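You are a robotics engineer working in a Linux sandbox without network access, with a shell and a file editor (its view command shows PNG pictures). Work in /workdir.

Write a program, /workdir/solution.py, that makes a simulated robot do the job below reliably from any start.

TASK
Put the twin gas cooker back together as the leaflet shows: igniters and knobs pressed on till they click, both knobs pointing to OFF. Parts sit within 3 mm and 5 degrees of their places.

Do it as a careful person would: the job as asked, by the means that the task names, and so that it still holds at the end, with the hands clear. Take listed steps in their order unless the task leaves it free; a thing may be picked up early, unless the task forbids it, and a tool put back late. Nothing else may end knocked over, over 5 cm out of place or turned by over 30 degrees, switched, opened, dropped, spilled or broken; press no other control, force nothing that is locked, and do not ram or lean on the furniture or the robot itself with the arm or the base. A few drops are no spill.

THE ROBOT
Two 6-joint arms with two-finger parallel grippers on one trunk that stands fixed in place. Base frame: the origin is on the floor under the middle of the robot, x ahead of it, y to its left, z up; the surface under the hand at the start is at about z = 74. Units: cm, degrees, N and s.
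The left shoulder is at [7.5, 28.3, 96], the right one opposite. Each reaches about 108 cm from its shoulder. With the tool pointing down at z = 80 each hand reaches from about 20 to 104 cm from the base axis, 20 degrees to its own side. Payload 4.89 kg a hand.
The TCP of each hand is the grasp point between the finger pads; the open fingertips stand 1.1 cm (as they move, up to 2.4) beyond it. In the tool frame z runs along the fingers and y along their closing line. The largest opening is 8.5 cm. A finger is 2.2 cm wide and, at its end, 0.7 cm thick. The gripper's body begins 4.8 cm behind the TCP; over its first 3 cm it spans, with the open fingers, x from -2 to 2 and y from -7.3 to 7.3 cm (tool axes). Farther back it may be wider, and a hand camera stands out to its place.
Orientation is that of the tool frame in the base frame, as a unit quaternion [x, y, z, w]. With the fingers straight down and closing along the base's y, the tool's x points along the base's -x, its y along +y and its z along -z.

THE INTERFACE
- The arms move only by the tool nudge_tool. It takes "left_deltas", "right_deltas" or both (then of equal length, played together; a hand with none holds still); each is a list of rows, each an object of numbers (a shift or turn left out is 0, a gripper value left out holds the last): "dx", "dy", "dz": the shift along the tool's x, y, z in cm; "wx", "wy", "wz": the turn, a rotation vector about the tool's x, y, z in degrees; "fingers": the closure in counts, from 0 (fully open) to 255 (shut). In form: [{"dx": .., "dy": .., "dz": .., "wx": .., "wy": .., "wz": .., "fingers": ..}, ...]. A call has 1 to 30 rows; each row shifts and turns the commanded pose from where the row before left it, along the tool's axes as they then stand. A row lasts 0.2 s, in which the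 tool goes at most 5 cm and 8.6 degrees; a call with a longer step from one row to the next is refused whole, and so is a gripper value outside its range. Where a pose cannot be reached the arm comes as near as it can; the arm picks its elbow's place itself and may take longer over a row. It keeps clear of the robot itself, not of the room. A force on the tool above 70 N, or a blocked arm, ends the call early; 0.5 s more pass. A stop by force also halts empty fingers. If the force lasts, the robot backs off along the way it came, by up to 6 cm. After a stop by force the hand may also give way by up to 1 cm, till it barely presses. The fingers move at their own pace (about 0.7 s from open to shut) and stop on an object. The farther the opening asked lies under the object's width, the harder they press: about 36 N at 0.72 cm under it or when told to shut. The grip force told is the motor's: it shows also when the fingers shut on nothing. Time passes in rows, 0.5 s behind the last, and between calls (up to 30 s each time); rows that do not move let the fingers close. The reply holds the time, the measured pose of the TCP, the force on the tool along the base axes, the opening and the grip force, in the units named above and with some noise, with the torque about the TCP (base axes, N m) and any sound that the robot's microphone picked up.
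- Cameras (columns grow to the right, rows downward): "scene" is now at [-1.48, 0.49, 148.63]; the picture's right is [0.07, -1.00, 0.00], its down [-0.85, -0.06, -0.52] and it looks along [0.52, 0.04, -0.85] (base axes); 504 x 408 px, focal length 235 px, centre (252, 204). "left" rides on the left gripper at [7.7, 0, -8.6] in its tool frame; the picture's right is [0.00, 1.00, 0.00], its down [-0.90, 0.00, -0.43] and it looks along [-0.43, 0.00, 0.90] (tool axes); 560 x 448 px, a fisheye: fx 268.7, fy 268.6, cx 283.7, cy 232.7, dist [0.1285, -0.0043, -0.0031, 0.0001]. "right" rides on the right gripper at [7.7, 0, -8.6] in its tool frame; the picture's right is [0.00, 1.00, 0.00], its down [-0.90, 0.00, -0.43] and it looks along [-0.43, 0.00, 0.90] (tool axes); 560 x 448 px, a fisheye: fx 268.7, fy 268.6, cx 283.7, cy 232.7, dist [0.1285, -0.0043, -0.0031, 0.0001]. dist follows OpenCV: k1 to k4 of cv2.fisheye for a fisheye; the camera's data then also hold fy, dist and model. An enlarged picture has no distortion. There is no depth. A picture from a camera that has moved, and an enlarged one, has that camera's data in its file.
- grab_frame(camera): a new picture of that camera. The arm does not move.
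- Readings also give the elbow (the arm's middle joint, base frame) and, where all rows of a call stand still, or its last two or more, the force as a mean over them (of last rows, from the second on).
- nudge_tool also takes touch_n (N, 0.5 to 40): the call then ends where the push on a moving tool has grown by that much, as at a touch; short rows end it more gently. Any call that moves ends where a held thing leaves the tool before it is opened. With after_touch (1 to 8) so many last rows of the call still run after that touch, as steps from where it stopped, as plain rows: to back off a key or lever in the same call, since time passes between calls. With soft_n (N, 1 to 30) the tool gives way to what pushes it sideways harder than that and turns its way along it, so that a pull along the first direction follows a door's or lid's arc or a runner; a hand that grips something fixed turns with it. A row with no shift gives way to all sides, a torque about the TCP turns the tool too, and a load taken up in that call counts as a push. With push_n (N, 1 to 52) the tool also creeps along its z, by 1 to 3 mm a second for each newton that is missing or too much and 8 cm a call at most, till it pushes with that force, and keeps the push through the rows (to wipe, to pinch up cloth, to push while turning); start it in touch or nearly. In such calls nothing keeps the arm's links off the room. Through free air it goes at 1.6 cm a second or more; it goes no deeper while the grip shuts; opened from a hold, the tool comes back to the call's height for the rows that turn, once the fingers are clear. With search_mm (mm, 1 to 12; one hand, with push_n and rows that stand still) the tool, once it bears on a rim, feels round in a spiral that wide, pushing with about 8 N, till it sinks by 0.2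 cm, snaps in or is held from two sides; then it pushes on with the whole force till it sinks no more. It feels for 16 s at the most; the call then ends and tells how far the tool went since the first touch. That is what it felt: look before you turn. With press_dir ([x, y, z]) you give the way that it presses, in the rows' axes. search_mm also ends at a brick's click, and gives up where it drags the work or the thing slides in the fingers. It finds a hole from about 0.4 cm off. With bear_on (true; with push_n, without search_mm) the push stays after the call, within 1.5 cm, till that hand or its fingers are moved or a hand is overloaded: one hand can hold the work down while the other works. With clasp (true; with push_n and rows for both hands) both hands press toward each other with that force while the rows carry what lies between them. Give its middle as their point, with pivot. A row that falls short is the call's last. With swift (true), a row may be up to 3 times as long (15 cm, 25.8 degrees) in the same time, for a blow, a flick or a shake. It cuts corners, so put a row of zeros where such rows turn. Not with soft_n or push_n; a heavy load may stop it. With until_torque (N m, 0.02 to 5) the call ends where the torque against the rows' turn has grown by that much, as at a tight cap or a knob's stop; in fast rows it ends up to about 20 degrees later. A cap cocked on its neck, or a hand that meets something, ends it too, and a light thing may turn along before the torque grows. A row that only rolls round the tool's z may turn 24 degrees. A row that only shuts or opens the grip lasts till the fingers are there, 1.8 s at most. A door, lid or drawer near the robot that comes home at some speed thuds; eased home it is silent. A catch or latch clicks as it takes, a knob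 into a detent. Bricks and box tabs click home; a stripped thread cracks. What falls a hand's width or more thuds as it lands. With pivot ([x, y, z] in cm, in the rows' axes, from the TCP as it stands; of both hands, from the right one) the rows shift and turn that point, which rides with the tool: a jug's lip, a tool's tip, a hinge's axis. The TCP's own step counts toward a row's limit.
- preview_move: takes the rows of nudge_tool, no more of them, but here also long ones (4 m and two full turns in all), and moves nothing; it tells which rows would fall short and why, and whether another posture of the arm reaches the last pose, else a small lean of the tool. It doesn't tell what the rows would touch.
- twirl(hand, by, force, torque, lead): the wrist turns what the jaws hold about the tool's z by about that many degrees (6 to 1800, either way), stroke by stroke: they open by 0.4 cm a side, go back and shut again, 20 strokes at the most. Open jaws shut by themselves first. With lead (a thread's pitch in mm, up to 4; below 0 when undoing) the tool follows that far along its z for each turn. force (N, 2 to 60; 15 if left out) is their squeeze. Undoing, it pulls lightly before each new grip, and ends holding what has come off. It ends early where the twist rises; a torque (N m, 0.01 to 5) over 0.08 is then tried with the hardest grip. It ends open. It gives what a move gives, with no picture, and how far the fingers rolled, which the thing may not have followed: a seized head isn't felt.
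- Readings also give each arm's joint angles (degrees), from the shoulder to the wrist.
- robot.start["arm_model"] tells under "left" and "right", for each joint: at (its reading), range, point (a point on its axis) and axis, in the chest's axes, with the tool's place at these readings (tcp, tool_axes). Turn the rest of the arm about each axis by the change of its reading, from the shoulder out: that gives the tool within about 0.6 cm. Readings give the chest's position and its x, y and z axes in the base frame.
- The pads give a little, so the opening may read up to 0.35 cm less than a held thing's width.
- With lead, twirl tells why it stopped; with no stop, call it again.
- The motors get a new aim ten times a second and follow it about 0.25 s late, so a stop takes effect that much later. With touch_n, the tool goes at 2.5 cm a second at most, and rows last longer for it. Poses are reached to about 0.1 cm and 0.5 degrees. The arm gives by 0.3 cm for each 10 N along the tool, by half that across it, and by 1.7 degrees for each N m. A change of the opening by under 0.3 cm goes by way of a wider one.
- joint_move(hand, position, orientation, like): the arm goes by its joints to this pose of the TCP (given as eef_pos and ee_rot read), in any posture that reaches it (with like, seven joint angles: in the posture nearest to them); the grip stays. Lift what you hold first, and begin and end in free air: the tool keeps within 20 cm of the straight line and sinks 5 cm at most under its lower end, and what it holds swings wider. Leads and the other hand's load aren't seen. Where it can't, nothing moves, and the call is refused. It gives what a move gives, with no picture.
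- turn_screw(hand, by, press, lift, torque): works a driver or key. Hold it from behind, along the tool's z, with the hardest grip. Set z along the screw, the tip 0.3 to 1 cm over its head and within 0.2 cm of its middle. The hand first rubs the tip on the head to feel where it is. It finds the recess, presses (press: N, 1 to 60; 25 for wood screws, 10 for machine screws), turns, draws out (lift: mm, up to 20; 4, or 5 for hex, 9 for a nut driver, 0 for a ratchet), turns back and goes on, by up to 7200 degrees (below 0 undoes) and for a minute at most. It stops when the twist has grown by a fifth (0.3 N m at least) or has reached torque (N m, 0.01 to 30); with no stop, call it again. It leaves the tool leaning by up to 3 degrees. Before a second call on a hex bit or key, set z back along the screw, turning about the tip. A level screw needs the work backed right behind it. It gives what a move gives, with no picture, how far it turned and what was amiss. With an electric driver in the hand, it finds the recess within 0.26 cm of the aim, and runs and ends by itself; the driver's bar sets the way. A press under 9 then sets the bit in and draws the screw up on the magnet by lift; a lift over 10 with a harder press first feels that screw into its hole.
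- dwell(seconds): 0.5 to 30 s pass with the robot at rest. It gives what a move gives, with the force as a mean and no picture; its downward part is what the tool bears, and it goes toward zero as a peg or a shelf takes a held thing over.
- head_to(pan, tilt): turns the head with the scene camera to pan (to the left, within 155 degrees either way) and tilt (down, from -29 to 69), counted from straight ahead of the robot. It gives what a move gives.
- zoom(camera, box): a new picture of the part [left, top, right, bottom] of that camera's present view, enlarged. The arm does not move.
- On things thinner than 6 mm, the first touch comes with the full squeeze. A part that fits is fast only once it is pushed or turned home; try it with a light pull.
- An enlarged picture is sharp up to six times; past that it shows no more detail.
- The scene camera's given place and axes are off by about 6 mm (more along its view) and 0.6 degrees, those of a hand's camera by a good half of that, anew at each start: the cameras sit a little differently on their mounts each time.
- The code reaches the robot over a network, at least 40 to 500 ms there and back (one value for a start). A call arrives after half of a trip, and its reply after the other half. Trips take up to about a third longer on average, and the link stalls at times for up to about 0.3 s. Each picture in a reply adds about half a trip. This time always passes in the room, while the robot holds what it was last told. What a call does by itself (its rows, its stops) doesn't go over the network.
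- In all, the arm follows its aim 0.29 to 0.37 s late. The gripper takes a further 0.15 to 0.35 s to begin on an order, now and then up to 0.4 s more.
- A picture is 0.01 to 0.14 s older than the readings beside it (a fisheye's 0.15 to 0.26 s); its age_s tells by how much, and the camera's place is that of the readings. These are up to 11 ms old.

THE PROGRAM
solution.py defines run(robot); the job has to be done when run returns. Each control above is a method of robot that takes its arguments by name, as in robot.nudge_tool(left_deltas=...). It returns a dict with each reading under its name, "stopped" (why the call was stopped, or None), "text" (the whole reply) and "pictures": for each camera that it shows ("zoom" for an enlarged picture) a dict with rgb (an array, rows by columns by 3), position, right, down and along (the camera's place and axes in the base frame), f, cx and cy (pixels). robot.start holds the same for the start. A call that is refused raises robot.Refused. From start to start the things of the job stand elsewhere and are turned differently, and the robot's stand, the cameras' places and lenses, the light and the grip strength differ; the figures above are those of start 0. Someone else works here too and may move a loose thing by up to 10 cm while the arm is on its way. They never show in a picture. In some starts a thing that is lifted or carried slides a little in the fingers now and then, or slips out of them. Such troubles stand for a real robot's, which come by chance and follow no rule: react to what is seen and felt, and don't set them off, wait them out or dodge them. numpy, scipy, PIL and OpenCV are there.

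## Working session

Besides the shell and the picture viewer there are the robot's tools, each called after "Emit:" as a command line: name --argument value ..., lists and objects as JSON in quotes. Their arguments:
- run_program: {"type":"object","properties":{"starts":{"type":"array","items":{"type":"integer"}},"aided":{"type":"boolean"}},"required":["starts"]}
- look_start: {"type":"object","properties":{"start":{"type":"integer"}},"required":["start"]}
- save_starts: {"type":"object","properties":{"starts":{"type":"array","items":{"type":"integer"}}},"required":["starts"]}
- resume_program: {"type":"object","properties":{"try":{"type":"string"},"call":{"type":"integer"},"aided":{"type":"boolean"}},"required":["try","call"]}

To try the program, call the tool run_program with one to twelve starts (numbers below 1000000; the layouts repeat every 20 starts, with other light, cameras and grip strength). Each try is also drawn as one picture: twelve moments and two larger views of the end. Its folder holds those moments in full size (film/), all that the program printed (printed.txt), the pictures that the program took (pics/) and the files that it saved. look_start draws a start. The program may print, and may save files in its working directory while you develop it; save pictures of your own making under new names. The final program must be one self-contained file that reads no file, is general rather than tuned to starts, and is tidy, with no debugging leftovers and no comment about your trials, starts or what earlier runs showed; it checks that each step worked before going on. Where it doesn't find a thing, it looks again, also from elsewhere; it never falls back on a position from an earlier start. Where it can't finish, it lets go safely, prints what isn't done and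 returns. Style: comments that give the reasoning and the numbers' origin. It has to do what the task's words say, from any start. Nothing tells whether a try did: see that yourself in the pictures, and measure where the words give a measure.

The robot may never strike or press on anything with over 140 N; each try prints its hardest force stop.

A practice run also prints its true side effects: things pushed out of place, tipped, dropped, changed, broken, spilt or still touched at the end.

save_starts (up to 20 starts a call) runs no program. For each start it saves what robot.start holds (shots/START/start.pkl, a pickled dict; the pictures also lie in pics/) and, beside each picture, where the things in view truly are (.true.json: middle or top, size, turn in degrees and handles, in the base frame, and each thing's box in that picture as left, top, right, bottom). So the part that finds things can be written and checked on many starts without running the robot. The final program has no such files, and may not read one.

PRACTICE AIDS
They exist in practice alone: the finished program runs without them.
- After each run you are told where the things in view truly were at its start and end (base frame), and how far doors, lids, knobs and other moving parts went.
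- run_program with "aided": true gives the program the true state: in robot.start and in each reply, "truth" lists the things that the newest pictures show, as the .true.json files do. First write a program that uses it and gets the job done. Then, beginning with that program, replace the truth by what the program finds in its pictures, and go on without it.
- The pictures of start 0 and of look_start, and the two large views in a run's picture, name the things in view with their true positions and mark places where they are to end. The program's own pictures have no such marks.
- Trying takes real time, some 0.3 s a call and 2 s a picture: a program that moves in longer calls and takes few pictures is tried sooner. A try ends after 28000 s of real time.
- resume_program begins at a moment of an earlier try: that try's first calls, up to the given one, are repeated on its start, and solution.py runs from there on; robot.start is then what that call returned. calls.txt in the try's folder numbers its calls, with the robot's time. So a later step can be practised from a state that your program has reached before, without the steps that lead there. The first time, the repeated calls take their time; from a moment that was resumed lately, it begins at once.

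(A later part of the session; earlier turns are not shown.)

```bash
cd /workdir; cat src/s3_see.py src/s4_arm.py
```

```text
# ---------------------------------------------------------------- pictures


class View:
    """A picture with its camera's pose and, for a hand camera, the hand's pose and opening."""

    def __init__(self, picture, camera, tool=None, width=None):
        self.rgb = picture['rgb'].astype(np.float32)
        self.camera, self.tool, self.width = camera, tool, width
        self.f = np.array([picture['f'], picture.get('fy', picture['f'])])
        self.centre = np.array([picture['cx'], picture['cy']]) - 0.5  # counted from pixel middles
        self.dist = picture.get('dist')
        self.zoom = max(1.0, (self.f[0] / 270) ** 0.5)  # edges are wider in an enlarged picture
        self.gradients, self.ignored = {}, np.zeros(self.rgb.shape[:2], bool)
        # Shares of the three channels hardly change with the light. The green table's red lies 0.1
        # of their sum under its green (0.04 in glare), that of steel and black paint 0.02 over it.
        red, green, blue = np.moveaxis(self.rgb, -1, 0)
        total = red + green + blue + 15
        self.redness, yellow = (red - green) / total, (green - blue) / total
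        table = self.redness < -0.03
        grey = (self.redness > -0.045) & (self.redness < 0.09) & (yellow < 0.1)
        # Brightness is judged against the table's. Black paint has up to 0.8 of it in glare, cast
        # metal 1.0 or more, and steel in shade 0.6. A close picture may show too little table.
        blind = table.mean() < 0.2
        light = total / np.median(total[table | blind])
        masks = {'table': table, 'not dark': table | blind | (light > 0.55), 'grey': grey,
                 'pale': grey & (blind | (light > 0.7)), 'dark': grey & (blind | (light < 1.1)),
                 'brass': (self.redness > -0.02) & (yellow > 0.06),
                 'red': (self.redness > 0.1) & (yellow < 0.13)}
        self.colours = {name: mask.astype(np.float32) for name, mask in masks.items()}

    def pixels(self, q):
        """Where points, given in the camera's frame, lie in the picture."""
        if self.dist is None:
            return q[..., :2] / np.maximum(q[..., 2:], 1e-3) * self.f + self.centre
        r = np.hypot(q[..., 0], q[..., 1]) + 1e-9
        angle = np.arctan2(r, q[..., 2])
        bent = angle * np.polyval([*self.dist[::-1], 1], angle * angle)
        return q[..., :2] * (bent / r)[..., None] * self.f + self.centre

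    def project(self, points):
        return self.pixels(self.camera.inv()(points))

    def shows(self, points, others=()):
        """Which points are in the picture and hidden by neither the hand nor the other things."""
        px = self.project(points)
        seen = np.all((px > 2) & (px < np.array(self.rgb.shape[1::-1]) - 3), -1)
        if self.tool is not None:
            back = self.tool.inv()
            seen &= ~behind_boxes(back(points), back(self.camera.p), gripper_boxes(self.width))
        rays = unit(points - self.camera.p)
        for shape, pose in others:
            way = pose.p - self.camera.p
            if (rays @ way).max(initial=0) ** 2 > way @ way - shape.extent ** 2:  # a ray comes near
                back = pose.inv()
                seen &= ~shape.hides(back(points), back(self.camera.p))
        return seen

    def outline(self, shape, pose, others=()):
        """The shape's edge points that show here, three pixels apart, with their directions (both
        in its own frame), and what share of its outline that is."""
        eye = pose.inv()(self.camera.p)
        points, along = shape.outline(eye, 3 * np.linalg.norm(eye) / self.f[0])
        seen = self.shows(pose(points), others)
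        return points[seen], along[seen], seen.sum() / max(len(seen), 1)

    def ground(self, z):
        """Where each pixel's ray meets the level z."""
        q = (np.dstack(np.meshgrid(*map(np.arange, self.rgb.shape[1::-1]))) - self.centre) / self.f
        if self.dist is not None:
            q = cv2.fisheye.undistortPoints(q, np.eye(3), np.array(self.dist))
        rays = np.dstack([q, np.ones(q.shape[:2])]) @ self.camera.R.T
        return self.camera.p + rays * (z - self.camera.p[2]) / np.minimum(rays[..., 2:], -1e-3)

    def ignoring(self, pixels):
        """A copy in which the edges at these pixels no longer count."""
        view = copy(self)
        view.gradients, view.ignored = {}, self.ignored | pixels
        return view

    def traced(self, things):
        """The pixels along the things' edges."""
        lines = np.zeros(self.rgb.shape[:2], np.uint8)
        for shape, pose in things:
            eye = pose.inv()(self.camera.p)
            points = pose(shape.outline(eye, np.linalg.norm(eye) / self.f[0], most=1000)[0])
            for x, y in self.project(points[self.shows(points, things)]):
                cv2.circle(lines, (round(x), round(y)), round(2 * self.zoom), 1, -1)
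        return lines > 0

    def unchanged(self, old, z):
        """The pixels round which nothing has come since an old view from about the same place.
        Only fine detail is compared, give or take a pixel, since the arms cast soft shadows."""
        new, then = (cv2.GaussianBlur(image, (0, 0), 1.2) - cv2.GaussianBlur(image, (0, 0), 8)
                     for image in (np.log(self.rgb + 12), np.log(old.rgb + 12)))
        px = old.project(self.ground(z))
        change = np.maximum(new - sample(cv2.dilate(then, None), px),
                            sample(cv2.erode(then, None), px) - new).max(-1)
        # The grain stays under 0.03; the faintest part, an igniter on the steel, makes 0.1.
        blobs = cv2.morphologyEx(np.uint8(change > 0.04), cv2.MORPH_OPEN, np.ones((3, 3)))
        return cv2.dilate(blobs * (self.colours['table'] == 0), np.ones((11, 11))) == 0

    def coloured(self, colour, points):
        """The share of the points (along the last axis but one) that have the colour."""
        return sample(self.colours[colour], self.project(points)).mean((-1, -2))

    def edge(self, px, normal, blur):
        """The squared gradient at the pixels: what runs across an edge with that normal less what
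        runs along it, and all of it. The root of the brightness evens out light and shade."""
        if blur not in self.gradients:
            image = cv2.GaussianBlur(np.sqrt(self.rgb + 4), (0, 0), blur)
            x, y = (cv2.Sobel(image, cv2.CV_32F, *way, scale=1 / 8) for way in ((1, 0), (0, 1)))
            a, b, total = (g.sum(2) for g in (x * x - y * y, 2 * x * y, x * x + y * y))
            self.gradients[blur] = np.dstack([a, b, total])
            self.gradients[blur][self.ignored, :2] = 0
        a, b, total = np.moveaxis(sample(self.gradients[blur], px), -1, 0)
        x, y = np.moveaxis(normal, -1, 0)
        return a * (x * x - y * y) + b * 2 * x * y, total

    def nearest_edges(self, px, normal, reach):
        """How far along its normal each pixel's edge lies, within reach, and how steep it is."""
        steps = np.arange(-reach - 0.5, reach + 0.51, 0.5)
        across, _ = self.edge(px[:, None] + steps[:, None] * normal[:, None], normal[:, None],
                              0.7 * self.zoom)
        steep = np.sqrt(np.maximum(across, 0))
        before, here, after = steep[:, :-2], steep[:, 1:-1], steep[:, 2:]
        worth = (here >= before) * (here > after) * here * np.exp(-1.4 * (steps[1:-1] / reach) ** 2)
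        best = np.arange(len(px)), worth.argmax(1)
        a, b, c = before[best], here[best], after[best]
        fraction = 0.25 * (a - c) / np.minimum(a - 2 * b + c, -1e-9)  # the top of a parabola
        found = worth[best] > 0
        return (steps[1:-1][best[1]] + fraction) * found, b * found


def sample(image, px):
    """The image's channels at the pixels. OpenCV wants these laid out as a picture."""
    flat = px.reshape(-1, 2).astype(np.float32)
    block = np.resize(flat, (-(-len(flat) // 256), 256, 2))
    out = cv2.remap(image, block, None, cv2.INTER_LINEAR, borderMode=cv2.BORDER_REPLICATE)
    return out.reshape(block.size // 2, -1)[:len(flat)].reshape(*px.shape[:-1], -1)


def normals(px, ahead):
    return unit(ahead - px)[..., ::-1] * (-1, 1)


def likeness(shape, pose, views, shifts=np.zeros((1, 3)), others=(), blur=1.0):
    """How well the views show the shape at the pose, for each shift of it: 1 if all of its outline
    lies on edges that run its way, about 0 by chance. Near views count most."""
    total, weights, most = np.zeros(len(shifts)), 1e-9, 0
    for view in views:
        points, along, share = view.outline(shape, pose, others)
        if len(points) < 8:
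            continue
        some = np.linspace(0, len(points) - 1, min(len(points), 120)).astype(int)
        points, ahead = pose(points[some]), pose(points[some] + 0.01 * along[some])
        normal = normals(view.project(points), view.project(ahead))
        across, steep = view.edge(view.project(points + shifts[:, None]), normal, blur * view.zoom)
        grain = 0.004 / (blur * view.zoom) ** 2  # fainter gradients are the camera's noise
        score = (across / (steep + grain)).mean(1)
        if shape.colour:  # glare and shade may take the colour out of most spots
            spots = pose(shape.spots)
            spots = spots[view.shows(spots, others)]
            if len(spots):
                score *= np.minimum(3 * view.coloured(shape.colour, spots + shifts[:, None]), 1)
        weight = share / np.sum((view.camera.p - pose.p) ** 2)
        total, weights, most = total + weight * score, weights + weight, max(most, share)
    return total / weights * min(2.5 * most, 1)


def best(found):
    """Pairs of a score and a pose, the highest score first."""
    return sorted(found, key=lambda item: -item[0])


def search(shape, poses, views, shifts, others=(), blur=1.0, peaks=1):
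    """Each of the poses at its best shift, or at its best few, with the likeness there."""
    found = []
    for pose in poses:
        scores = likeness(shape, pose, views, shifts, others, blur)
        for _ in range(peaks):
            shift = shifts[scores.argmax()]
            found.append((scores.max(), Pose(pose.p + shift, pose.R)))
            scores[np.linalg.norm(shifts - shift, axis=1) < 0.25] = -1
    return best(found)


def refine(shape, pose, views, spread, others=(), about=(0, 0, 0), reaches=(4, 3, 2, 1.5)):
    """Draws the outline onto the nearest edges by least squares, within ever fewer pixels.

    `spread` says how far the pose may be off along and about its own axes; six more numbers say
    the same of the camera on its mount. Returns the better pose and the mount's error."""
    spread = np.r_[spread, np.zeros(12 - len(spread))]
    free, change = np.flatnonzero(spread), np.zeros(12)
    stiffness = spread[free] ** -2.0

    def project(view, change, points):
        camera = view.camera.changed(change[6:])
        return view.pixels((camera.inv() @ pose.changed(change[:6], about))(points))

    for reach in reaches:
        slopes, gaps, trust = [np.zeros((0, len(free)))], [[]], [[]]
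        for view in views:
            points, along, _ = view.outline(shape, pose.changed(change[:6], about), others)
            if len(points):
                px = project(view, change, points)
                normal = normals(px, project(view, change, points + 0.01 * along))
                gap, steep = view.nearest_edges(px, normal, reach * view.zoom)
                moved = [project(view, change + 0.01 * np.eye(12)[i], points) - px for i in free]
                slopes.append((100 * np.array(moved) * normal).sum(-1).T / view.zoom)
                gaps.append(gap / view.zoom)
                trust.append(steep ** 2 / (steep ** 2 + (0.12 / view.zoom) ** 2))
        slopes, gaps, trust = np.vstack(slopes), np.concatenate(gaps), np.concatenate(trust)
        step = np.zeros(len(free))
        for scale in reach * np.array([0.6, 0.4, 0.3, 0.3]):  # stray edges lose their say
            # Neighbouring points err together, so each counts as if good to two pixels only.
            weight = trust / (1 + ((gaps - slopes @ step) / scale) ** 2) ** 2 / 4
            step = np.linalg.solve((slopes.T * weight) @ slopes + np.diag(stiffness),
                                   (slopes.T * weight) @ gaps - stiffness * change[free])
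        change[free] += step
    return pose.changed(change[:6], about), change[6:]


def settle(kind, pose, views, spread, others=(), about=(0, 0, 0)):
    """The exact pose of a part that is known to within a few pixels, with its likeness."""
    if kind is KNOB:
        turns = [pose.turned(z=angle) for angle in range(-90, 90, 10)]
        pose = search(kind.shape, turns, views, grid(0.15, 0.3, 0.3), others)[0][1]
        ends = [(x, 0, 2.6) for x in (0.5, 0.85, 1.2)]
        lead = [sample(view.redness, view.project(end(ends))).mean()
                for view in views for end in (pose, pose.turned(z=180))]
        if sum(lead[::2]) > sum(lead[1::2]):  # the pointer is at the whiter end of the bar
            pose = pose.turned(z=180)
        spread = (*spread[:5], 5)
    pose, _ = refine(kind.shape, pose, views, spread, others, about)
    return likeness(kind.shape, pose, views, others=others)[0], pose


def align(cooker, views):
    """A first estimate of the cooker's pose and of the camera's shift on its mount. A shift of the
    cooker is the same in all views, while the camera's turns with the hand; each view tells the
    difference of the two, across its line of sight."""
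    rows, seen = [np.diag([0.1, 0.1, 0.3, 0.3, 0.3, 0.3])], [np.zeros(6)]  # both are small
    for view in views:
        shift = search(COOKER, [cooker], [view], grid(0.15, 3, 3), blur=2)[0][1].p - cooker.p
        sight = unit(cooker.p - view.camera.p)
        across = np.eye(3) - np.outer(sight, sight)
        rows.append(across @ np.c_[np.eye(3), -view.camera.R])
        seen.append(across @ shift)
    shifts = np.linalg.lstsq(np.vstack(rows), np.concatenate(seen), rcond=None)[0]
    return Pose(cooker.p + shifts[:3], cooker.R), np.r_[shifts[3:], 0, 0, 0]


def nearest(views, point, count=2):
    """The views from nearest above a point; those in which the fingers hide it come last."""
    return sorted(views, key=lambda view: np.linalg.norm((view.camera.p - point)[:2])
                  - 50 * view.shows(point + circle(2, count=4)).mean())[:count]


# ---------------------------------------------------------------- the arms


class Setback(Exception):
    """A step went wrong in a way that looking again may mend; a part may have been lost in it."""

    def __init__(self, text, lost=None):
        super().__init__(text)
        self.lost = lost


class Arm:
    """An arm with its hand and camera. `held` is the kind of part in the fingers, if any, and
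    `grasp` is that part's pose in the tool frame."""

    def __init__(self, robot, name):
        self.robot, self.name, self.reply = robot, name, robot.start
        self.aim, self.landings = self.tool, 1  # the commanded pose, and how well it is known
        self.held, self.grasp = None, Pose()
        self.clicked = False
        self.strength = 0.0  # the grip force
        self.mount = np.zeros(6)  # how far the camera sits off its given place
        self.fisheye = View(robot.start['pictures'][name], Pose())
        model = robot.start['arm_model'][name]
        self.base = np.array(model['point'][0][:2]) + robot.start['chest position'][:2]
        self.side = np.sign(self.base[1])
        # The wrist stands this far to one side of the plane in which the arm bends.
        self.offset = (np.array(model['tcp']) - model['point'][0]) @ model['axis'][1]

    def reading(self, key):
        return self.reply[f'{self.name}_{key}']

    @property
    def tool(self):
        return Pose(self.reading('eef_pos'), Rotation.from_quat(self.reading('ee_rot')).as_matrix())

    @property
    def width(self):
        return self.reading('width')

    @property
    def load(self):
        """The pose of what is held, or the tool's own if the hand is empty."""
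        return self.tool @ self.grasp

    def call(self, control, **arguments):
        """Uses a control and listens: a catch snaps as it takes, and pops if it comes undone."""
        reply = control(**arguments)
        for sound in re.findall(r'\b(snap|pop)\b', reply['text']):
            self.clicked = sound == 'snap'
        return reply

    def adjust(self, change, views):
        """Corrects the camera's place on its mount, also for the views already taken."""
        self.mount = self.mount + change
        for view in views:
            view.camera = (view.tool @ LENS).changed(self.mount)

    def look(self, at=None):
        """A picture from the hand; given a point, one enlarged three times round it."""
        camera = (self.tool @ LENS).changed(self.mount)
        if at is None:
            reply = self.call(self.robot.grab_frame, camera=self.name)
        else:
            size = np.array(self.fisheye.rgb.shape[1::-1])
            x, y = map(int, np.clip(self.fisheye.pixels(camera.inv()(at)), 90, size - 90))
            box = [x - 90, y - 90, x + 90, y + 90]
            reply = self.call(self.robot.zoom, camera=self.name, box=box)
        picture = reply['pictures'][self.name if at is None else 'zoom']
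        dev_picture(self, picture, reply)  #DEV
        return View(picture, camera, self.tool, self.width)

    def look_at(self, kind, pose):
        """The wide parts fill the plain picture; the small ones are enlarged."""
        return self.look(None if kind.wall else pose(kind.middle))

    def azimuth(self, tool):
        d = tool.back(WRIST).p[:2] - self.base
        aside = np.arcsin(np.clip(self.offset / np.linalg.norm(d), -1, 1))
        return np.degrees(np.arctan2(d[1], d[0]) - aside)

    def roll(self, tool):
        """The last joint's angle at a tool pose; it has 175 degrees either way."""
        return wrap(heading(tool.R) - self.azimuth(tool))

    def stretch(self, tool):
        """How far the wrist is from the arm's base."""
        return np.linalg.norm(tool.back(WRIST).p[:2] - self.base)

    def reaches(self, tool):
        """A quick test: the folded and the stretched arm's reach, less a margin."""
        return 28.5 < self.stretch(tool) < 89 and abs(self.roll(tool)) < 168

    def can_follow(self, tools):
        """The robot's own test, which also knows its body and the other arm."""
        rows = self.rows(self.path(tools, Pose(), 1000, 60))
        return 'fall short' not in self.robot.preview_move(**{f'{self.name}_deltas': rows})['text']

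    def rows(self, poses):
        steps = [a.inv() @ b for a, b in zip([self.aim] + poses, poses)]
        return [dict(zip(('dx', 'dy', 'dz', 'wx', 'wy', 'wz'), map(float, [*s.p, *rotvec(s.R)])))
                for s in steps]

    def path(self, goals, grasp, pace, twist=8.4):
        """Tool poses, at most `pace` cm and `twist` degrees apart, that take the frame `grasp`
        through the goals on straight lines."""
        poses, a = [], self.aim
        for goal in goals:
            b = goal @ grasp.inv()
            # The wrist has to turn the way that keeps it off its stop, which may be the longer one.
            spin = self.roll(b) + self.azimuth(b) - self.roll(a) - self.azimuth(a)
            start, end = a @ grasp, Pose(goal.p, turn(z=-spin) @ goal.R)
            angle = abs(spin) + np.linalg.norm(rotvec(start.R.T @ end.R))
            length = np.linalg.norm(end.p - start.p) + np.radians(angle) * np.linalg.norm(grasp.p)
            # Easing in and out makes the middle rows 1.4 times as long as the mean.
            count = int(np.ceil(1.4 * max(length / pace, angle / twist, 0.01)))
            for t in np.arange(1, count + 1) / count:
                t -= 0.06 * np.sin(2 * np.pi * t)
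                frame = blend(start, end, t)
                poses.append(Pose(frame.p, turn(z=spin * t) @ frame.R) @ grasp.inv())
            a = b
        return poses

    def send(self, rows, **options):
        """Plays rows; tells whether they all ran."""
        self.reply = self.call(self.robot.nudge_tool, **{f'{self.name}_deltas': rows}, **options)
        dev_call(self, options)  #DEV
        whole = not self.reply['stopped'] and 'out of reach' not in self.reply['text']
        if not whole or 'push_n' in options or 'soft_n' in options:
            self.aim, self.landings = self.tool, 0
        if self.held and (self.width < 0.1 or 'left the tool' in str(self.reply['stopped'])):
            part, self.held, self.grasp = Part(self.held, self.load), None, Pose()
            raise Setback(f'the {part.kind.name} slipped out of the fingers', part)
        return whole

    def move(self, *goals, pace=4.8, opening=None, **options):
        """Takes the load through the goals; tells whether it got there."""
        poses = self.path(goals, self.grasp, pace)
        poses += poses[-1:] * 2  # at rest for a moment, since a picture is up to 0.26 s old
        for first in range(0, len(poses), 30):
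            some = poses[first:first + 30]
            rows = self.rows(some)
            if opening is not None and first == 0:
                rows[0]['fingers'] = closure(opening)
            if not self.send(rows, **options):
                return False
            self.aim = some[-1]
        # Rows add to the commanded pose, which no reading shows. Each move lands about 0.5 mm
        # from it, at random, so a running mean of the landings knows it better than the last one.
        self.landings = min(self.landings + 1, 4)
        self.aim = blend(self.aim, self.tool, 1 / self.landings)
        return True

    def set_fingers(self, opening):
        self.send([{'fingers': closure(opening)}])

    def press(self, force, rows=4, **options):
        """Pushes straight down."""
        self.send([{'dz': 0.0}] * rows, push_n=force, press_dir=[-float(c) for c in self.tool.R[2]],
                  **options)

    def let_go(self, opening):
        self.held, self.grasp = None, Pose()
        self.set_fingers(opening)


def closure(width):
    """The closure for an opening: 255 counts span the 8.5 cm."""
    return int(np.clip(round(255 - 30 * width), 0, 255))
```

```bash
cd /workdir; cat src/s5_world.py
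```

```text
# ---------------------------------------------------------------- what stands on the table

SURE = 0.45  # a thing's likeness is 0.6 to 0.95 in its true place; clutter seldom reaches this


class Relief:
    """A height map of the known things, on which a fallen part of some kind can be laid."""

    def __init__(self, world, kind):
        self.kind, self.table = kind, world.table
        self.step = 0.5 if kind.wall else 0.25
        self.size = int(320 / self.step)  # wide enough for all that the arms reach
        self.heights = np.full(self.size ** 2, self.table, np.float32)
        for shape, pose in world.things():
            points = pose(shape.points(0.7 * self.step))
            np.maximum.at(self.heights, self.cells(points + 160), points[:, 2])
        # The map fattens things by a cell; what is left after thinning them is surely solid.
        self.solid = cv2.erode(self.heights.reshape(self.size, -1), np.ones((3, 3))).ravel()
        # Turns so close that the rim moves by half a centimetre from one to the next. The guard
        # is the same either way up, and a pan steeper than 60 degrees couldn't be taken anyway.
        angle = 5 if kind.wall else 10
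        self.turns = tilts(angle, {GUARD: 90, PAN: 60}.get(kind, 180))
        axes = self.turns[:, :, 2]
        self.neighbours = axes @ axes.T > np.cos(np.radians(1.6 * angle))
        self.body, self.undersides = kind.shape.points(0.7 * self.step), []
        for R in self.turns:
            points = (self.body[np.argsort(self.body @ R[2])] - kind.middle) @ R.T
            cells, lowest = np.unique(self.cells(points), return_index=True)
            self.undersides.append((cells, points[lowest, 2].astype(np.float32)))

    def cells(self, points):
        return np.round(points[:, :2] / self.step).astype(int) @ (self.size, 1)

    def sunk(self, pose):
        """How deep the part would stick in other things."""
        points = pose(self.body)
        return (self.solid[self.cells(points + 160)] - points[:, 2]).max()

    def rests(self, square, reach):
        """The ways in which the part can lie with its middle over a square, as poses, each with its
        shifts. It lies still where no slightly different turn would bring its middle lower."""
        middles = grid(self.step, reach, reach) + square
        under = self.cells(middles + 160)[:, None]
        heights = np.array([(self.heights[under + cells] - depths).max(1)
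                            for cells, depths in self.undersides])
        for R, z, neighbours in zip(self.turns, heights, self.neighbours):
            still = (z < heights[neighbours].min(0) + 0.03) & (z < self.table + 20)
            if still.any():
                places = np.c_[middles[still, :2], z[still]]
                yield Pose(places.mean(0) - R @ self.kind.middle, R), places - places.mean(0)


class World:
    """Where the cooker, the leaflet and the parts are. A part is loose, seated, or lost since it
    was last seen. A seat is a kind and a side: 1 for the left burner and -1 for the right."""

    def __init__(self, cooker, leaflet):
        self.cooker, self.leaflet = cooker, leaflet
        self.loose, self.seated, self.lost = [], [], []
        self.views, self.first_views = [], []  # of the last look round, and of the first
        self.near, self.far = np.full(2, -np.inf), np.full(2, np.inf)  # the table's corners

    @property
    def table(self):
        return self.cooker.p[2] - COOKER_HEIGHT

    def seat(self, kind, side):
        return self.cooker @ Pose(np.multiply(kind.seat, (1, side, 1)))

    def empty_seats(self):
        return [(kind, side) for kind in ORDER for side in (-1, 1)
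                if (kind, side) not in self.seated]

    def in_seat(self, pose, kind, side, slack=0.3):
        """Within the task's 3 mm and 5 degrees."""
        off = self.seat(kind, side).inv() @ pose
        return (np.hypot(*off.p[:2]) < slack and abs(off.p[2]) < 0.3 and tilt(off.R) < 4
                and (kind is not KNOB or abs(heading(off.R)) < 5))

    def stands(self, part):
        """Upright on the table."""
        return abs(part.pose.p[2] - self.table) < 0.4 and tilt(part.pose.R) < 5

    def enter(self, part, slack=0.3):
        """Books a part that has been seen from near as seated or as loose."""
        seats = [seat for seat in self.empty_seats()
                 if seat[0] is part.kind and self.in_seat(part.pose, *seat, slack)]
        if seats and (part.clicked or not part.kind.clicks):
            self.seated += seats
        else:
            self.loose.append(Part(part.kind, part.pose))

    def lose(self, part):
        self.loose = [other for other in self.loose if other is not part]
        self.lost.append(part)

    def fixtures(self, but=None):
        """The leaflet, the cooker and the seated parts, each as a shape and a pose."""
        return [(LEAFLET, self.leaflet), (COOKER, self.cooker)] + [
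            (seat[0].shape, self.seat(*seat)) for seat in self.seated if seat != but]

    def things(self, but=None):
        return self.fixtures(but) + [(p.kind.shape, p.pose) for p in self.loose if p is not but]

    def clearance(self, points, but=None):
        wall = self.far[0] - points[:, 0].max()  # it rises right behind the table
        return min(wall, *(shape.distance(pose.inv()(points)) for shape, pose in self.things(but)))

    def has_room(self, tool):
        """For the open hand, with a margin for what may lie about unknown."""
        return self.clearance(tool(hand_points(8.5))) > 3

    def in_sight(self, point, eye):
        return not any(shape.hides(pose.inv()([point]), pose.inv()(eye))[0]
                       for shape, pose in self.things())

    def inset(self, points):
        """How far inside the table's border the points lie."""
        return np.minimum(points[..., :2] - self.near, self.far - points[..., :2]).min(-1)

    def measure_table(self):
        """The table stands square to the robot, and spans the rows and columns of a centimetre
        grid in which more than stray bits are green."""
        points = grid(1, 60, 100) + (*self.cooker.p[:2].round(), self.table)
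        shown = [view.shows(points, self.fixtures()) for view in self.views]
        green = [seen * view.coloured('table', points[:, None])
                 for view, seen in zip(self.views, shown)]
        points = points[np.sum(green, 0) > 0.9 * np.sum(shown, 0)]
        for axis in (0, 1):
            lines, counts = np.unique(points[:, axis], return_counts=True)
            self.near[axis], self.far[axis] = lines[counts > 0.2 * counts.max()][[0, -1]] + (-1, 1)

    def green(self, points):
        """The largest share of the points that one of the views shows as bare table."""
        shown = [(view, view.shows(points, self.fixtures()[:2])) for view in self.views]
        return max((view.coloured('table', points[seen]) * seen.mean()
                    for view, seen in shown if seen.any()), default=0)

    def free_spots(self, part):
        """Places of bare table with room for the part and the fingers, the nearest first. They
        keep well off the table's border, since a part may roll when it is let go."""
        radius, origin = part.kind.radius, np.r_[part.pose.p[:2], self.table]
        disc = np.vstack([circle(r, count=24) for r in np.linspace(1, radius + 3, 5)])
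        for shift in sorted(grid(4, 48, 48), key=np.linalg.norm)[int(self.stands(part)):]:
            points = origin + shift + disc
            beside = points[np.linalg.norm(points - origin, axis=1) > radius + 1]
            if (self.inset(origin + shift) > 13 and self.clearance(points, part) > 0.8
                    and self.green(beside) > 0.85):
                yield Pose(origin + shift)

    # ---- following what is known

    def follow_cooker(self, views, others=()):
        """The cooker stands loose, so it is sought again wherever it seems to have left."""
        tubes = [(kind.seat[0], side * kind.seat[1], *tube[2:4], *np.add(tube[4:], kind.seat[2]))
                 for kind, side in self.seated for tube in kind.shape.tubes]
        body = Shape(COOKER.tubes + tubes, COOKER.rims, COOKER.lines, COOKER.boxes)
        before = likeness(body, self.cooker, views, others=others)[0]
        angles, shifts, blur = ((-1, 0, 1), grid(0.12, 0.6, 0.6), 1) if before > 0.6 else (
            range(-16, 17, 2), grid(0.4, 12, 12), 2)
        turned = [self.cooker.turned(z=angle) for angle in angles]
        pose = search(body, turned, views, shifts, others, blur)[0][1]
        pose, _ = refine(body, pose, views, (0.5, 0.5, 0, 0, 0, 1.5), others)
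        after = likeness(body, pose, views, others=others)[0]
        shift = np.linalg.norm(pose(circle(11)) - self.cooker(circle(11)), axis=1).max()
        dev(f'cooker {before:.2f} -> {after:.2f} shift {shift:.2f}')  #DEV
        if shift > 0.2 and after > max(before + 0.12, 0.6):  # else the first measure is better
            self.cooker = pose
            dev(f'COOKER MOVED {shift:.2f}', True)  #DEV

    def locate(self, kind, pose, views, reach, others):
        """A part within reach of the pose: its likeness and its pose. One picture tells height and
        tilt poorly, so these are only changed if that fits clearly better."""
        rough = search(kind.shape, [pose], views, grid(0.1, reach, reach), others, peaks=4)
        as_it_was = best(settle(kind, pose, views, (0.3, 0.3, 0, 0, 0), others)
                         for _, pose in rough)[0]
        pose = as_it_was[1]
        cocked = [pose.turned(*angle * way[:2], about=kind.radius * way[[1, 0, 2]] * (1, -1, 0))
                  for way in circle(1, count=8) for angle in (3, 6, 10)]  # raised on one side
        pose = search(kind.shape, [pose, *cocked], views, grid(0.1, 0.4, 0.4), others, 1.5)[0][1]
        freely = settle(kind, pose, views, (0.3, 0.3, 0.2, 3, 3), others)
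        return freely if freely[0] > as_it_was[0] + 0.08 else as_it_was

    def has_left(self, kind, pose, but, slack):
        """Whether the views show the part's place, and the part isn't right in it."""
        views, others = nearest(self.views, pose.p), self.things(but)
        if max(view.outline(kind.shape, pose, others)[2] for view in views) < 0.4:
            return False
        score, seen = self.locate(kind, pose, views, slack, others)
        off = pose.inv() @ seen
        dev(f'check {kind.name} {score:.2f} {off.p.round(2)} {tilt(off.R):.1f}')  #DEV
        return score < SURE or np.linalg.norm(off.p) > slack or tilt(off.R) > 4

    def check_loose(self):
        for part in [part for part in self.loose if self.has_left(part.kind, part.pose, part, 0.8)]:
            dev(f'LEFT {part.kind.name}', True)  #DEV
            self.lose(part)

    def check_seats(self):
        """Takes back the seats whose parts have left them, as far as these lie open to view."""
        def covered(kind, side):
            above = ORDER[ORDER.index(kind) + 1:-1] if kind is not IGNITER else [GUARD]
            return any((other, side) in self.seated for other in above
                       if (kind, other) != (CAP, GUARD))

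        for seat in [seat for seat in self.seated
                     if not covered(*seat) and self.has_left(seat[0], self.seat(*seat), seat, 0.4)]:
            dev(f'UNSEATED {seat[0].name} {seat[1]}', True)  #DEV
            self.seated.remove(seat)
            self.lose(Part(seat[0], self.seat(*seat), clicked=True))

    # ---- finding what is not

    def squares(self, side):
        """The middles of squares that cover the table."""
        middles = grid(side, 60, 100) + (*self.cooker.p[:2], self.table)
        return middles[self.inset(middles) > 0]

    def unexplained(self, view):
        """The view without the known things' edges, the leaflet's print and the table's border."""
        ground, back = view.ground(self.table), self.leaflet.inv()
        leaflet = LEAFLET.hides(back(ground.reshape(-1, 3)), back(view.camera.p))
        return view.ignoring(view.traced(self.things()) | leaflet.reshape(ground.shape[:2])
                             | (np.abs(self.inset(ground)) < 2))

    def changes(self):
        """The views of the last look round, with only what has come since the first."""
        return [view.ignoring(view.unchanged(old, self.table + COOKER_HEIGHT / 2))
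                for view in self.views for old in self.first_views
                if apart(view.camera, old.camera) < 2]

    def find_parts(self):
        """Searches for all the parts as they stand at first: upright on the table."""
        def vacant(kind, pose):
            return all(apart(pose, p.pose) > 0.8 * (kind.radius + p.kind.radius) for p in self.loose)

        self.loose, self.lost = [], []
        squares, others = self.squares(5), self.fixtures()
        # Those with a colour of their own come first, as the plainer ones also fit over them.
        for kind in (KNOB, RING, PAN, CAP, BASE, GUARD, IGNITER):
            rough = best(search(kind.shape, [Pose(p)], nearest(self.views, p), grid(0.35, 2.5, 2.5),
                                others, 1.2)[0] for p in squares)
            rough = [pose for _, pose in rough if vacant(kind, pose)][:10]
            wanted = 2
            for score, pose in best(settle(kind, pose, nearest(self.views, pose.p),
                                           (0.5, 0.5, 0, 0, 0), others) for pose in rough):
                if (wanted and score > SURE and vacant(kind, pose)
                        and self.green(pose(circle(kind.radius + 1.2))) > 0.3):
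                    self.loose.append(Part(kind, pose))
                    wanted -= 1
                    dev(f'found {kind.name} {score:.2f} {pose.p.round(1)}')  #DEV
            self.lost += [Part(kind, self.cooker) for _ in range(wanted)]

    def suspects(self, kind, views):
        """The squares round which the views show enough that is neither table nor ignored."""
        relief, points = Relief(self, kind), self.squares(0.5)
        points[:, 2] = relief.heights[relief.cells(points + 160)] + 1
        odd = np.zeros(len(points), bool)
        for view in map(self.unexplained, views):
            strange = sample(~view.ignored * (1 - view.colours['table']), view.project(points))
            odd |= view.shows(points) & (strange[:, 0] > 0.5)
        return [p for p in self.squares(4) if 6 * kind.radius  # less than any part's own area
                < np.sum(np.hypot(*(points[odd] - p).T[:2]) < kind.radius + 2)]

    def sightings(self, kind, squares, views):
        """The likeliest poses of a part that may lie any way up, and on anything, in the
        squares, each with its likeness."""
        relief, others, rough = Relief(self, kind), self.things(), []
        fresh = [self.unexplained(view) for view in views]
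        for square in squares:
            some = nearest(fresh, square, 3)
            blur = (2.5 if kind.wall else 1.5) * some[0].zoom
            ways = best((likeness(kind.shape, way[0], some[:1], way[1], blur=blur).max(), way)
                        for way in relief.rests(square, 2))
            found = best(search(kind.shape, [pose], some, shifts, others, blur)[0]
                         for _, (pose, shifts) in ways[:max(8, 100 // len(squares))])
            rough += found[:max(2, 12 // len(squares))]
        found = [self.polish(kind, pose, fresh) for _, pose in best(rough)[:12]]
        found = [(score - max(relief.sunk(pose) - 0.25, 0), pose) for score, pose in found]
        # The map is too coarse to let a part sink into its seat.
        seats = [self.seat(*seat) for seat in self.empty_seats() if seat[0] is kind]
        return best(found + [self.polish(kind, seat, views) for seat in seats
                             if any(apart(seat, Pose(square)) < 3 for square in squares)])

    def identify(self, kind, place, views):
        """The likeness and the pose of a part in close views. Turned over it has much the same
        outline, so of the two ways up it is given the one that accounts for more edges."""
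        def evidence(found):
            edges = sum(len(view.outline(kind.shape, found[1], self.things())[0]) for view in views)
            return (found[0] - SURE) * edges

        found = self.sightings(kind, [place], views)[:1] or [(0, Pose(place))]
        if not kind.wall and found[0][0] > SURE:
            over = found[0][1].turned(x=180, about=kind.middle)
            found.append(self.polish(kind, over, [self.unexplained(view) for view in views]))
            dev(f'flip {[(round(float(f[0]), 2), round(tilt(f[1].R)), round(evidence(f))) for f in found]}')  #DEV
        return max(found, key=evidence)

    def polish(self, kind, pose, views):
        """The exact pose of a fallen part. Lying level is believed unless a tilt fits better."""
        views, others = nearest(views, pose.p, 3), self.things()
        angle, reach = (2.5, 0.45) if kind.wall else (5, 0.3)
        turned = [pose.turned(*angle * way[:2], about=kind.middle) for way in grid(1, 1, 1)]
        rough = search(kind.shape, turned, views, grid(0.15, reach, reach, 0.45), others,
                       views[0].zoom)
        found = [settle(kind, near, views, (0.2, 0.2, 0.2, angle, angle), others, kind.middle)
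                 for _, near in rough[:3]]
        if not 1 < tilt(pose.R) < 179:
            score, level = self.locate(kind, pose, views, 0.5, others)
            found.append((score + 0.03, level))
        return best(found)[0]
```

```bash
cd /workdir; sed -n 1,300p src/s6_job.py
```

```text
# ---------------------------------------------------------------- the job

TABLE = 74.0  # as told; the hand cameras then measure it
ATTEMPTS = 14  # for each seat, counting those that only clear the way
# Where the hands look over the table from, in the cooker's frame, each on its own side.
LOOKOUTS = [[(-1, 36, 31)], [(-22, 22, 22), (-22, 48, 24)], [(8, 44, 22), (-26, 0, 22)]]
# Angles between the fingers and a part's axis, for a part that can't be taken straight.
SLANTS = (0, 25, -25, 45, -45, 70, -70, 95, -95, 120, -120, 135, -135)


@dataclass
class Plan:
    """An arm, the part's pose in its tool frame and its width between the pads, how far it is
    leaned on the way, and its frame at both ends."""
    arm: Arm
    grasp: Pose
    width: float
    lean: float
    source: Pose = None
    target: Pose = None

    def tool(self, pose, lean=0):
        return leaned(pose, self.grasp, lean) @ self.grasp.inv()


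def grasps(kind, slant):
    """The tool's poses on a part, with the width between the pads. Aslant, the pads hold it near
    one of their corners, which would else dip under it."""
    for side in (1, -1) if kind.wall else (0,):
        if slant:
            height, width = kind.waist
            waist = Pose((0, side * kind.wall, height), turn(y=slant) @ DOWN)
            for corner in (0.75, -0.75):
                yield waist @ Pose((corner, 0, 0.3 - tip_depth(width))), width
        else:
            for flip in (0, 180) if kind is KNOB else (0,):
                yield Pose((0, side * kind.wall, kind.tips + tip_depth(kind.grip)),
                           turn(z=flip) @ DOWN), kind.grip


def spun(poses):
    return [pose.turned(z=yaw) for pose in poses for yaw in range(-180, 180, 15)]


def tipped(kind, pose, slant):
    """A part set down as nearly upright as a tool at that slant to it can get. Beyond 48 degrees
    from the vertical the hand's camera would meet the table."""
    new = pose.turned(y=np.clip(slant, -48, 48) - slant)
    return new.raised(pose.p[2] - new(kind.shape.points(3))[:, 2].min())


def leaned(pose, grasp, angle, on_table=False):
    """A pan lifted on its pinched side, while the far side rests on the guard's rim or the table."""
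    side = np.sign(grasp.inv().p[1])
    new = pose.turned(x=side * angle, about=np.array([0, -6.5 * side, 0.7]))
    far = [(0, -6.3 * side, 0), (0, -8 * side, 0.7)]  # the corners of its foot and of its floor
    return new.raised(pose(far)[:, 2].min() - new(far)[:, 2].min()) if on_table else new


def leaning(pose, grasp):
    """How far a pan's pinched side is lifted."""
    return np.degrees(np.arcsin(pose.R[2, 1])) * np.sign(grasp.inv().p[1])


def aimed(point, distance, R):
    """The tool pose, turned by R from straight down, whose camera looks at the point."""
    return Pose(point - R @ DOWN @ LENS([0, 0, distance]), R @ DOWN)


def hover(kind):
    """The lift that brings the fingertips 3.5 cm over the part, where the camera sees all of it."""
    return kind.height - kind.tips + 3.5


class Job:
    def __init__(self, robot):
        self.robot = robot
        self.arms = [Arm(robot, 'left'), Arm(robot, 'right')]
        self.world = None

    # ---- looking

    def find_cooker(self):
        """Finds the cooker to about 2 cm with the head camera, and the leaflet behind it."""
        picture = self.robot.start['pictures']['scene']
        for pan, nod in ((0, 45), (25, 50), (-25, 50), (0, 60)):
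            axes = np.array([picture[axis] for axis in ('right', 'down', 'along')]).T
            views = [View(picture, Pose(picture['position'], axes))]
            poses = [Pose((60, 0, TABLE + COOKER_HEIGHT), turn(z=a)) for a in range(-24, 25, 3)]
            score, cooker = search(COOKER, poses, views, grid(0.8, 28, 36), blur=1.2)[0]
            if score > 0.55:
                behind = cooker @ Pose((20, 0, -COOKER_HEIGHT))
                poses = [behind.turned(z=a) for a in range(-12, 13, 3)]
                score, leaflet = search(LEAFLET_FACE, poses, views, grid(0.8, 10, 20),
                                        [(COOKER, cooker)], 1.2)[0]
                if score < SURE:  # unseen, it is taken to stand as near as it can
                    leaflet = cooker @ Pose((11, 0, -COOKER_HEIGHT))
                self.world = World(cooker, leaflet)
                return
            self.robot.head_to(pan=pan, tilt=nod)
            picture = self.robot.grab_frame(camera='scene')['pictures']['scene']
        raise Setback('the cooker is nowhere to be seen')

    def lookout(self, arm, x, y, z):
        return Pose(self.world.cooker([x, y * arm.side, z]), turn(y=10) @ DOWN)

    def over_cooker(self, distance, yaw=0, roll=0, y=0):
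        """The tool pose whose camera looks at the cooker, between its burners and its spindles."""
        cooker = self.world.cooker
        return aimed(cooker([-6, y, 0]), distance, cooker.R @ turn(z=yaw) @ turn(x=roll))

    def views_from(self, arms, poses, most=None, at=None):
        """Pictures from the poses, each by the first of the arms that can take it."""
        views = []
        for pose in filter(self.world.has_room, poses):
            for arm in [arm for arm in arms if arm.reaches(pose) and len(views) != most]:
                self.park(self.other(arm))
                if arm.can_follow([pose]):
                    self.travel(arm, pose, opening=8.5)
                    views.append(arm.look(at))
                    break
        return views

    def views_of(self, point, distance, enlarged=False):
        """Three pictures of a point from different sides, each from as near as there is room. The
        hand has to lean for a point near the arm's base or near the wall."""
        world, poses = self.world, []
        for pitch, yaw in product((0, 30, -25), (-70, 0, 70, 140, -140)):
            line = [aimed(point, distance + more, turn(y=pitch) @ turn(z=yaw)) for more in (0, 4, 8)]
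            if world.in_sight(point + 0.5 * UP, line[0](LENS.p)):
                poses += list(filter(world.has_room, line))[:1]
        arms = sorted(self.arms, key=lambda arm: -arm.side * point[1])
        return self.views_from(arms, poses, 3, point if enlarged else None)

    def look_round(self, places):
        """Adds views of the table from the places; the first of all also show the burners."""
        world, first = self.world, not self.world.views
        for arm in self.arms:
            poses = [self.lookout(arm, *place) for place in places]
            poses += [self.over_cooker(27, y=9 * arm.side)] if first else []
            world.views += self.views_from([arm], poses)

    def calibrate(self):
        """Measures the cooker, and how each hand camera sits on its mount, from the same pictures.
        Turning the hand tells the two apart, and rolling it to the sides gives the height."""
        world, cookers = self.world, []
        spread = (0.5, 0.5, 0.3, 0, 0, 1.5, 0.25, 0.25, 0.45, 0.3, 0.3, 0.3)  # the mounts' as told
        for arm in self.arms:
            arm.mount = np.zeros(6)
            poses = [self.over_cooker(22, yaw, roll) for yaw in (-70, 70) for roll in (-25, 25)]
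            views = self.views_from([arm], [self.over_cooker(30), *poses[:2], self.over_cooker(19),
                                            *poses[2:], self.lookout(arm, *LOOKOUTS[0][0])])
            turned = [world.cooker.turned(z=a) for a in range(-3, 4)]
            cooker = search(COOKER, turned, views[:1], grid(0.25, 10, 10), blur=1.5)[0][1]
            cooker, change = align(cooker, views)
            arm.adjust(change, views)
            # The plain marks can be drawn in from afar; the rings' close rims would be mixed up.
            for shape, reaches in ((MARKS, (10, 8, 6, 4, 3, 2, 2)), (COOKER, (2, 1.5, 1.5))):
                cooker, change = refine(shape, cooker, views, spread, reaches=reaches)
                arm.adjust(change, views)
            dev(f'cal {arm.name} n={len(views)} {likeness(COOKER, cooker, views)[0]:.2f} mount {arm.mount.round(2)} {dev_cooker(arm, cooker)}')  #DEV
            if len(views) < 3 or likeness(COOKER, cooker, views)[0] < 0.75:  # a true fit has 0.9
                raise Setback(f'the {arm.name} camera could not be set right on the cooker')
            cookers.append(cooker)
        if apart(*cookers) > 0.3:
            raise Setback('the two hands see the cooker in different places')
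        cooker = blend(*cookers, 0.5)
        world.leaflet = cooker @ world.cooker.inv() @ world.leaflet  # the head's error is common
        world.cooker = cooker

    def survey(self):
        """Finds the parts on the table, looking from more places while some are missing."""
        world = self.world
        for places in LOOKOUTS:
            self.look_round(places)
            if not world.first_views:
                world.first_views = list(world.views)
                world.measure_table()
                dev(f'table {world.near} {world.far} leaflet {world.leaflet.p.round(1)}')  #DEV
            world.find_parts()
            dev_found(self)  #DEV
            if not world.lost:
                return

    def review(self):
        """Checks that everything is where it should be, and seeks what isn't."""
        world = self.world
        world.views = []
        self.look_round(LOOKOUTS[0])
        world.follow_cooker(world.views)
        world.check_loose()
        for _ in range(2):  # a lost part may hide a seat, and a seated one may have been knocked out
            for part in sorted(world.lost, key=lambda part: -part.kind.radius):
                self.seek(part)
            if world.lost:
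                return
            world.check_seats()

    def seek(self, lost):
        """Looks for a part where something has changed, and then everywhere, from more places."""
        world = self.world
        if not self.inspect(lost, world.changes()):
            if len(world.views) <= len(world.first_views):
                self.look_round(LOOKOUTS[1] + LOOKOUTS[2])
            last_seen = np.r_[lost.middle[:2], world.cooker.p[2]]
            self.inspect(lost, world.views + self.views_of(last_seen, 30))

    def inspect(self, lost, views):
        """Takes a close look at what seems to be the part, beginning round where it was lost;
        tells whether it was found."""
        world, kind = self.world, lost.kind
        squares = sorted(world.suspects(kind, views), key=lambda p: apart(Pose(p), lost.pose))
        for first in range(0, len(squares), 24):
            tried = []
            for score, pose in world.sightings(kind, squares[first:first + 24], views):
                middle = pose(kind.middle)
                if score < 0.25 or len(tried) == 2 or any(apart(Pose(middle), p) < 2 for p in tried):
                    continue
                tried.append(Pose(middle))
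                dev(f'sighted {kind.name} {score:.2f} {middle.round(1)} {dev_part(self.arms, kind, pose)}', True)  #DEV
                near = self.views_of(middle, 18 + kind.radius, enlarged=not kind.wall)
                score, pose = world.identify(kind, middle, near) if len(near) > 1 else (0, pose)
                dev(f'inspected {kind.name} {score:.2f} n={len(near)} {pose(kind.middle).round(1)} {dev_part(self.arms, kind, pose)}', True)  #DEV
                if score > SURE:
                    world.lost.remove(lost)
                    world.enter(Part(kind, pose, lost.clicked))
                    return True
        return False

    def study_grasp(self, arm):
        """Sees how the part really sits in the fingers."""
        kind, pose, others = arm.held, arm.load, self.world.fixtures()
        views = [arm.look_at(kind, pose)]
        pinch = arm.grasp.inv()([0, 0, tip_depth(kind.grip) - 0.6])
        if kind.wall:  # it may sag from the pads, and swing and twist between them
            angles = product((-4, -2, 0, 2, 4), (-6, -3, 0, 3, 6), (-4, -2, 0, 2, 4))
            poses = [pose.turned(*three, about=pinch) for three in angles]
            shifts, spread = grid(0.15, 0, 0, 0.45), (0.05, 0.05, 0.15, 2, 2, 2)
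        else:  # the pads centre it along their closing line, and it slides mostly down
            poses, shifts = [pose], grid(0.08, 0, 0.24, 0.8)
            spread = (0.06, 0.06, 0.15, 0.3, 1.5, 2 if kind is KNOB else 0)
        rough = search(kind.shape, poses, views, shifts @ arm.tool.R.T, others)[:5]
        poses = [refine(kind.shape, pose, views, spread, others, pinch)[0] for _, pose in rough]
        score, pose = search(kind.shape, poses, views, np.zeros((1, 3)), others)[0]
        dev(f'grasp {kind.name} {score:.2f} change {(arm.load.inv() @ pose).p.round(2)} {rotvec(arm.load.R.T @ pose.R).round(1)} {dev_part(arm, kind, pose)}')  #DEV
        if score > SURE:
            arm.grasp = arm.tool.inv() @ pose

    # ---- moving

    def other(self, arm):
        return self.arms[arm is self.arms[0]]

    def travel(self, arm, goal, **options):
        """Up, across and down, no higher than need be: what slips then falls the least."""
        world, start = self.world, arm.aim @ arm.grasp
        body = arm.grasp.inv()(hand_points(max(arm.width, options.get('opening', 0))))
        if arm.held:
            body = np.vstack([body, arm.held.shape.points(3)])
        stops = [start, goal]
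        ends = world.cooker.inv()([start.p, goal.p])
        if ends[:, 0].max() > 3 and apart(start, goal) > 8:  # pass in front of the leaflet
            stops[1:1] = [Pose(world.cooker([min(x, 1), y, z]), pose.R)
                          for (x, y, z), pose in zip(ends, stops)]
        for z in world.table + np.arange(2, 45, 0.5):
            route = [pose.raised(max(z - pose.p[2], 0)) for pose in stops]
            swept = [blend(a, b, t)(body) for a, b in zip(route, route[1:])
                     for t in np.linspace(0, 1, 2 + int(np.abs(a(body) - b(body)).max()))]
            if world.clearance(np.vstack(swept)) > (2.5 if arm.held is PAN else 1.2):
                break
        pace = 2.5 if arm.held is PAN else 3.5 if arm.held else 4.8
        if not arm.move(*route, goal, pace=pace, **options):
            raise Setback(f'the {arm.name} arm was held up on its way')

    def park(self, arm):
        """High beside the arm's own shoulder, out of the other's way and view."""
        goal = Pose([*arm.base + (39, 10 * arm.side), self.world.table + 32], DOWN)
        if np.linalg.norm(arm.aim.p - goal.p) > 3:
            self.travel(arm, goal)

    # ---- planning

    def plan(self, part, targets, slants=(0,), carry=True):
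        """The arm and grasp with the most room and the easiest reach at both ends, or None."""
        kind, plans = part.kind, []
        for arm, slant in product(self.arms, slants):
            # Level, the pan's 3.9 N on a 7.8 cm lever would prise the fingers open. They hold
            # about 0.8 N cm for each newton of grip, so it is leaned till the lever is that short.
            lean = np.degrees(np.arccos(min(0.8 * arm.strength / (3.9 * kind.wall), 1))
                              ) if kind is PAN and carry else 0
            by_bar = kind is KNOB and not slant  # all else is round, and can be taken at any yaw
            for tool, width in grasps(kind, slant):
                plan = Plan(arm, tool.inv(), width, lean)
                sources = self.stances(part, plan, [part.pose] if by_bar else spun([part.pose]), 1.6)
                if sources:
                    goals = [tipped(kind, pose, slant)
                             for pose in (targets if by_bar and slants == (0,) else spun(targets))]
                    plans += [(a + b - lean / 100 - tilt(goal.R) / 40,
                               replace(plan, source=source, target=goal)) for (a, source), (b, goal)
                              in product(sources, self.stances(part, plan, goals, 0.9))]
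```

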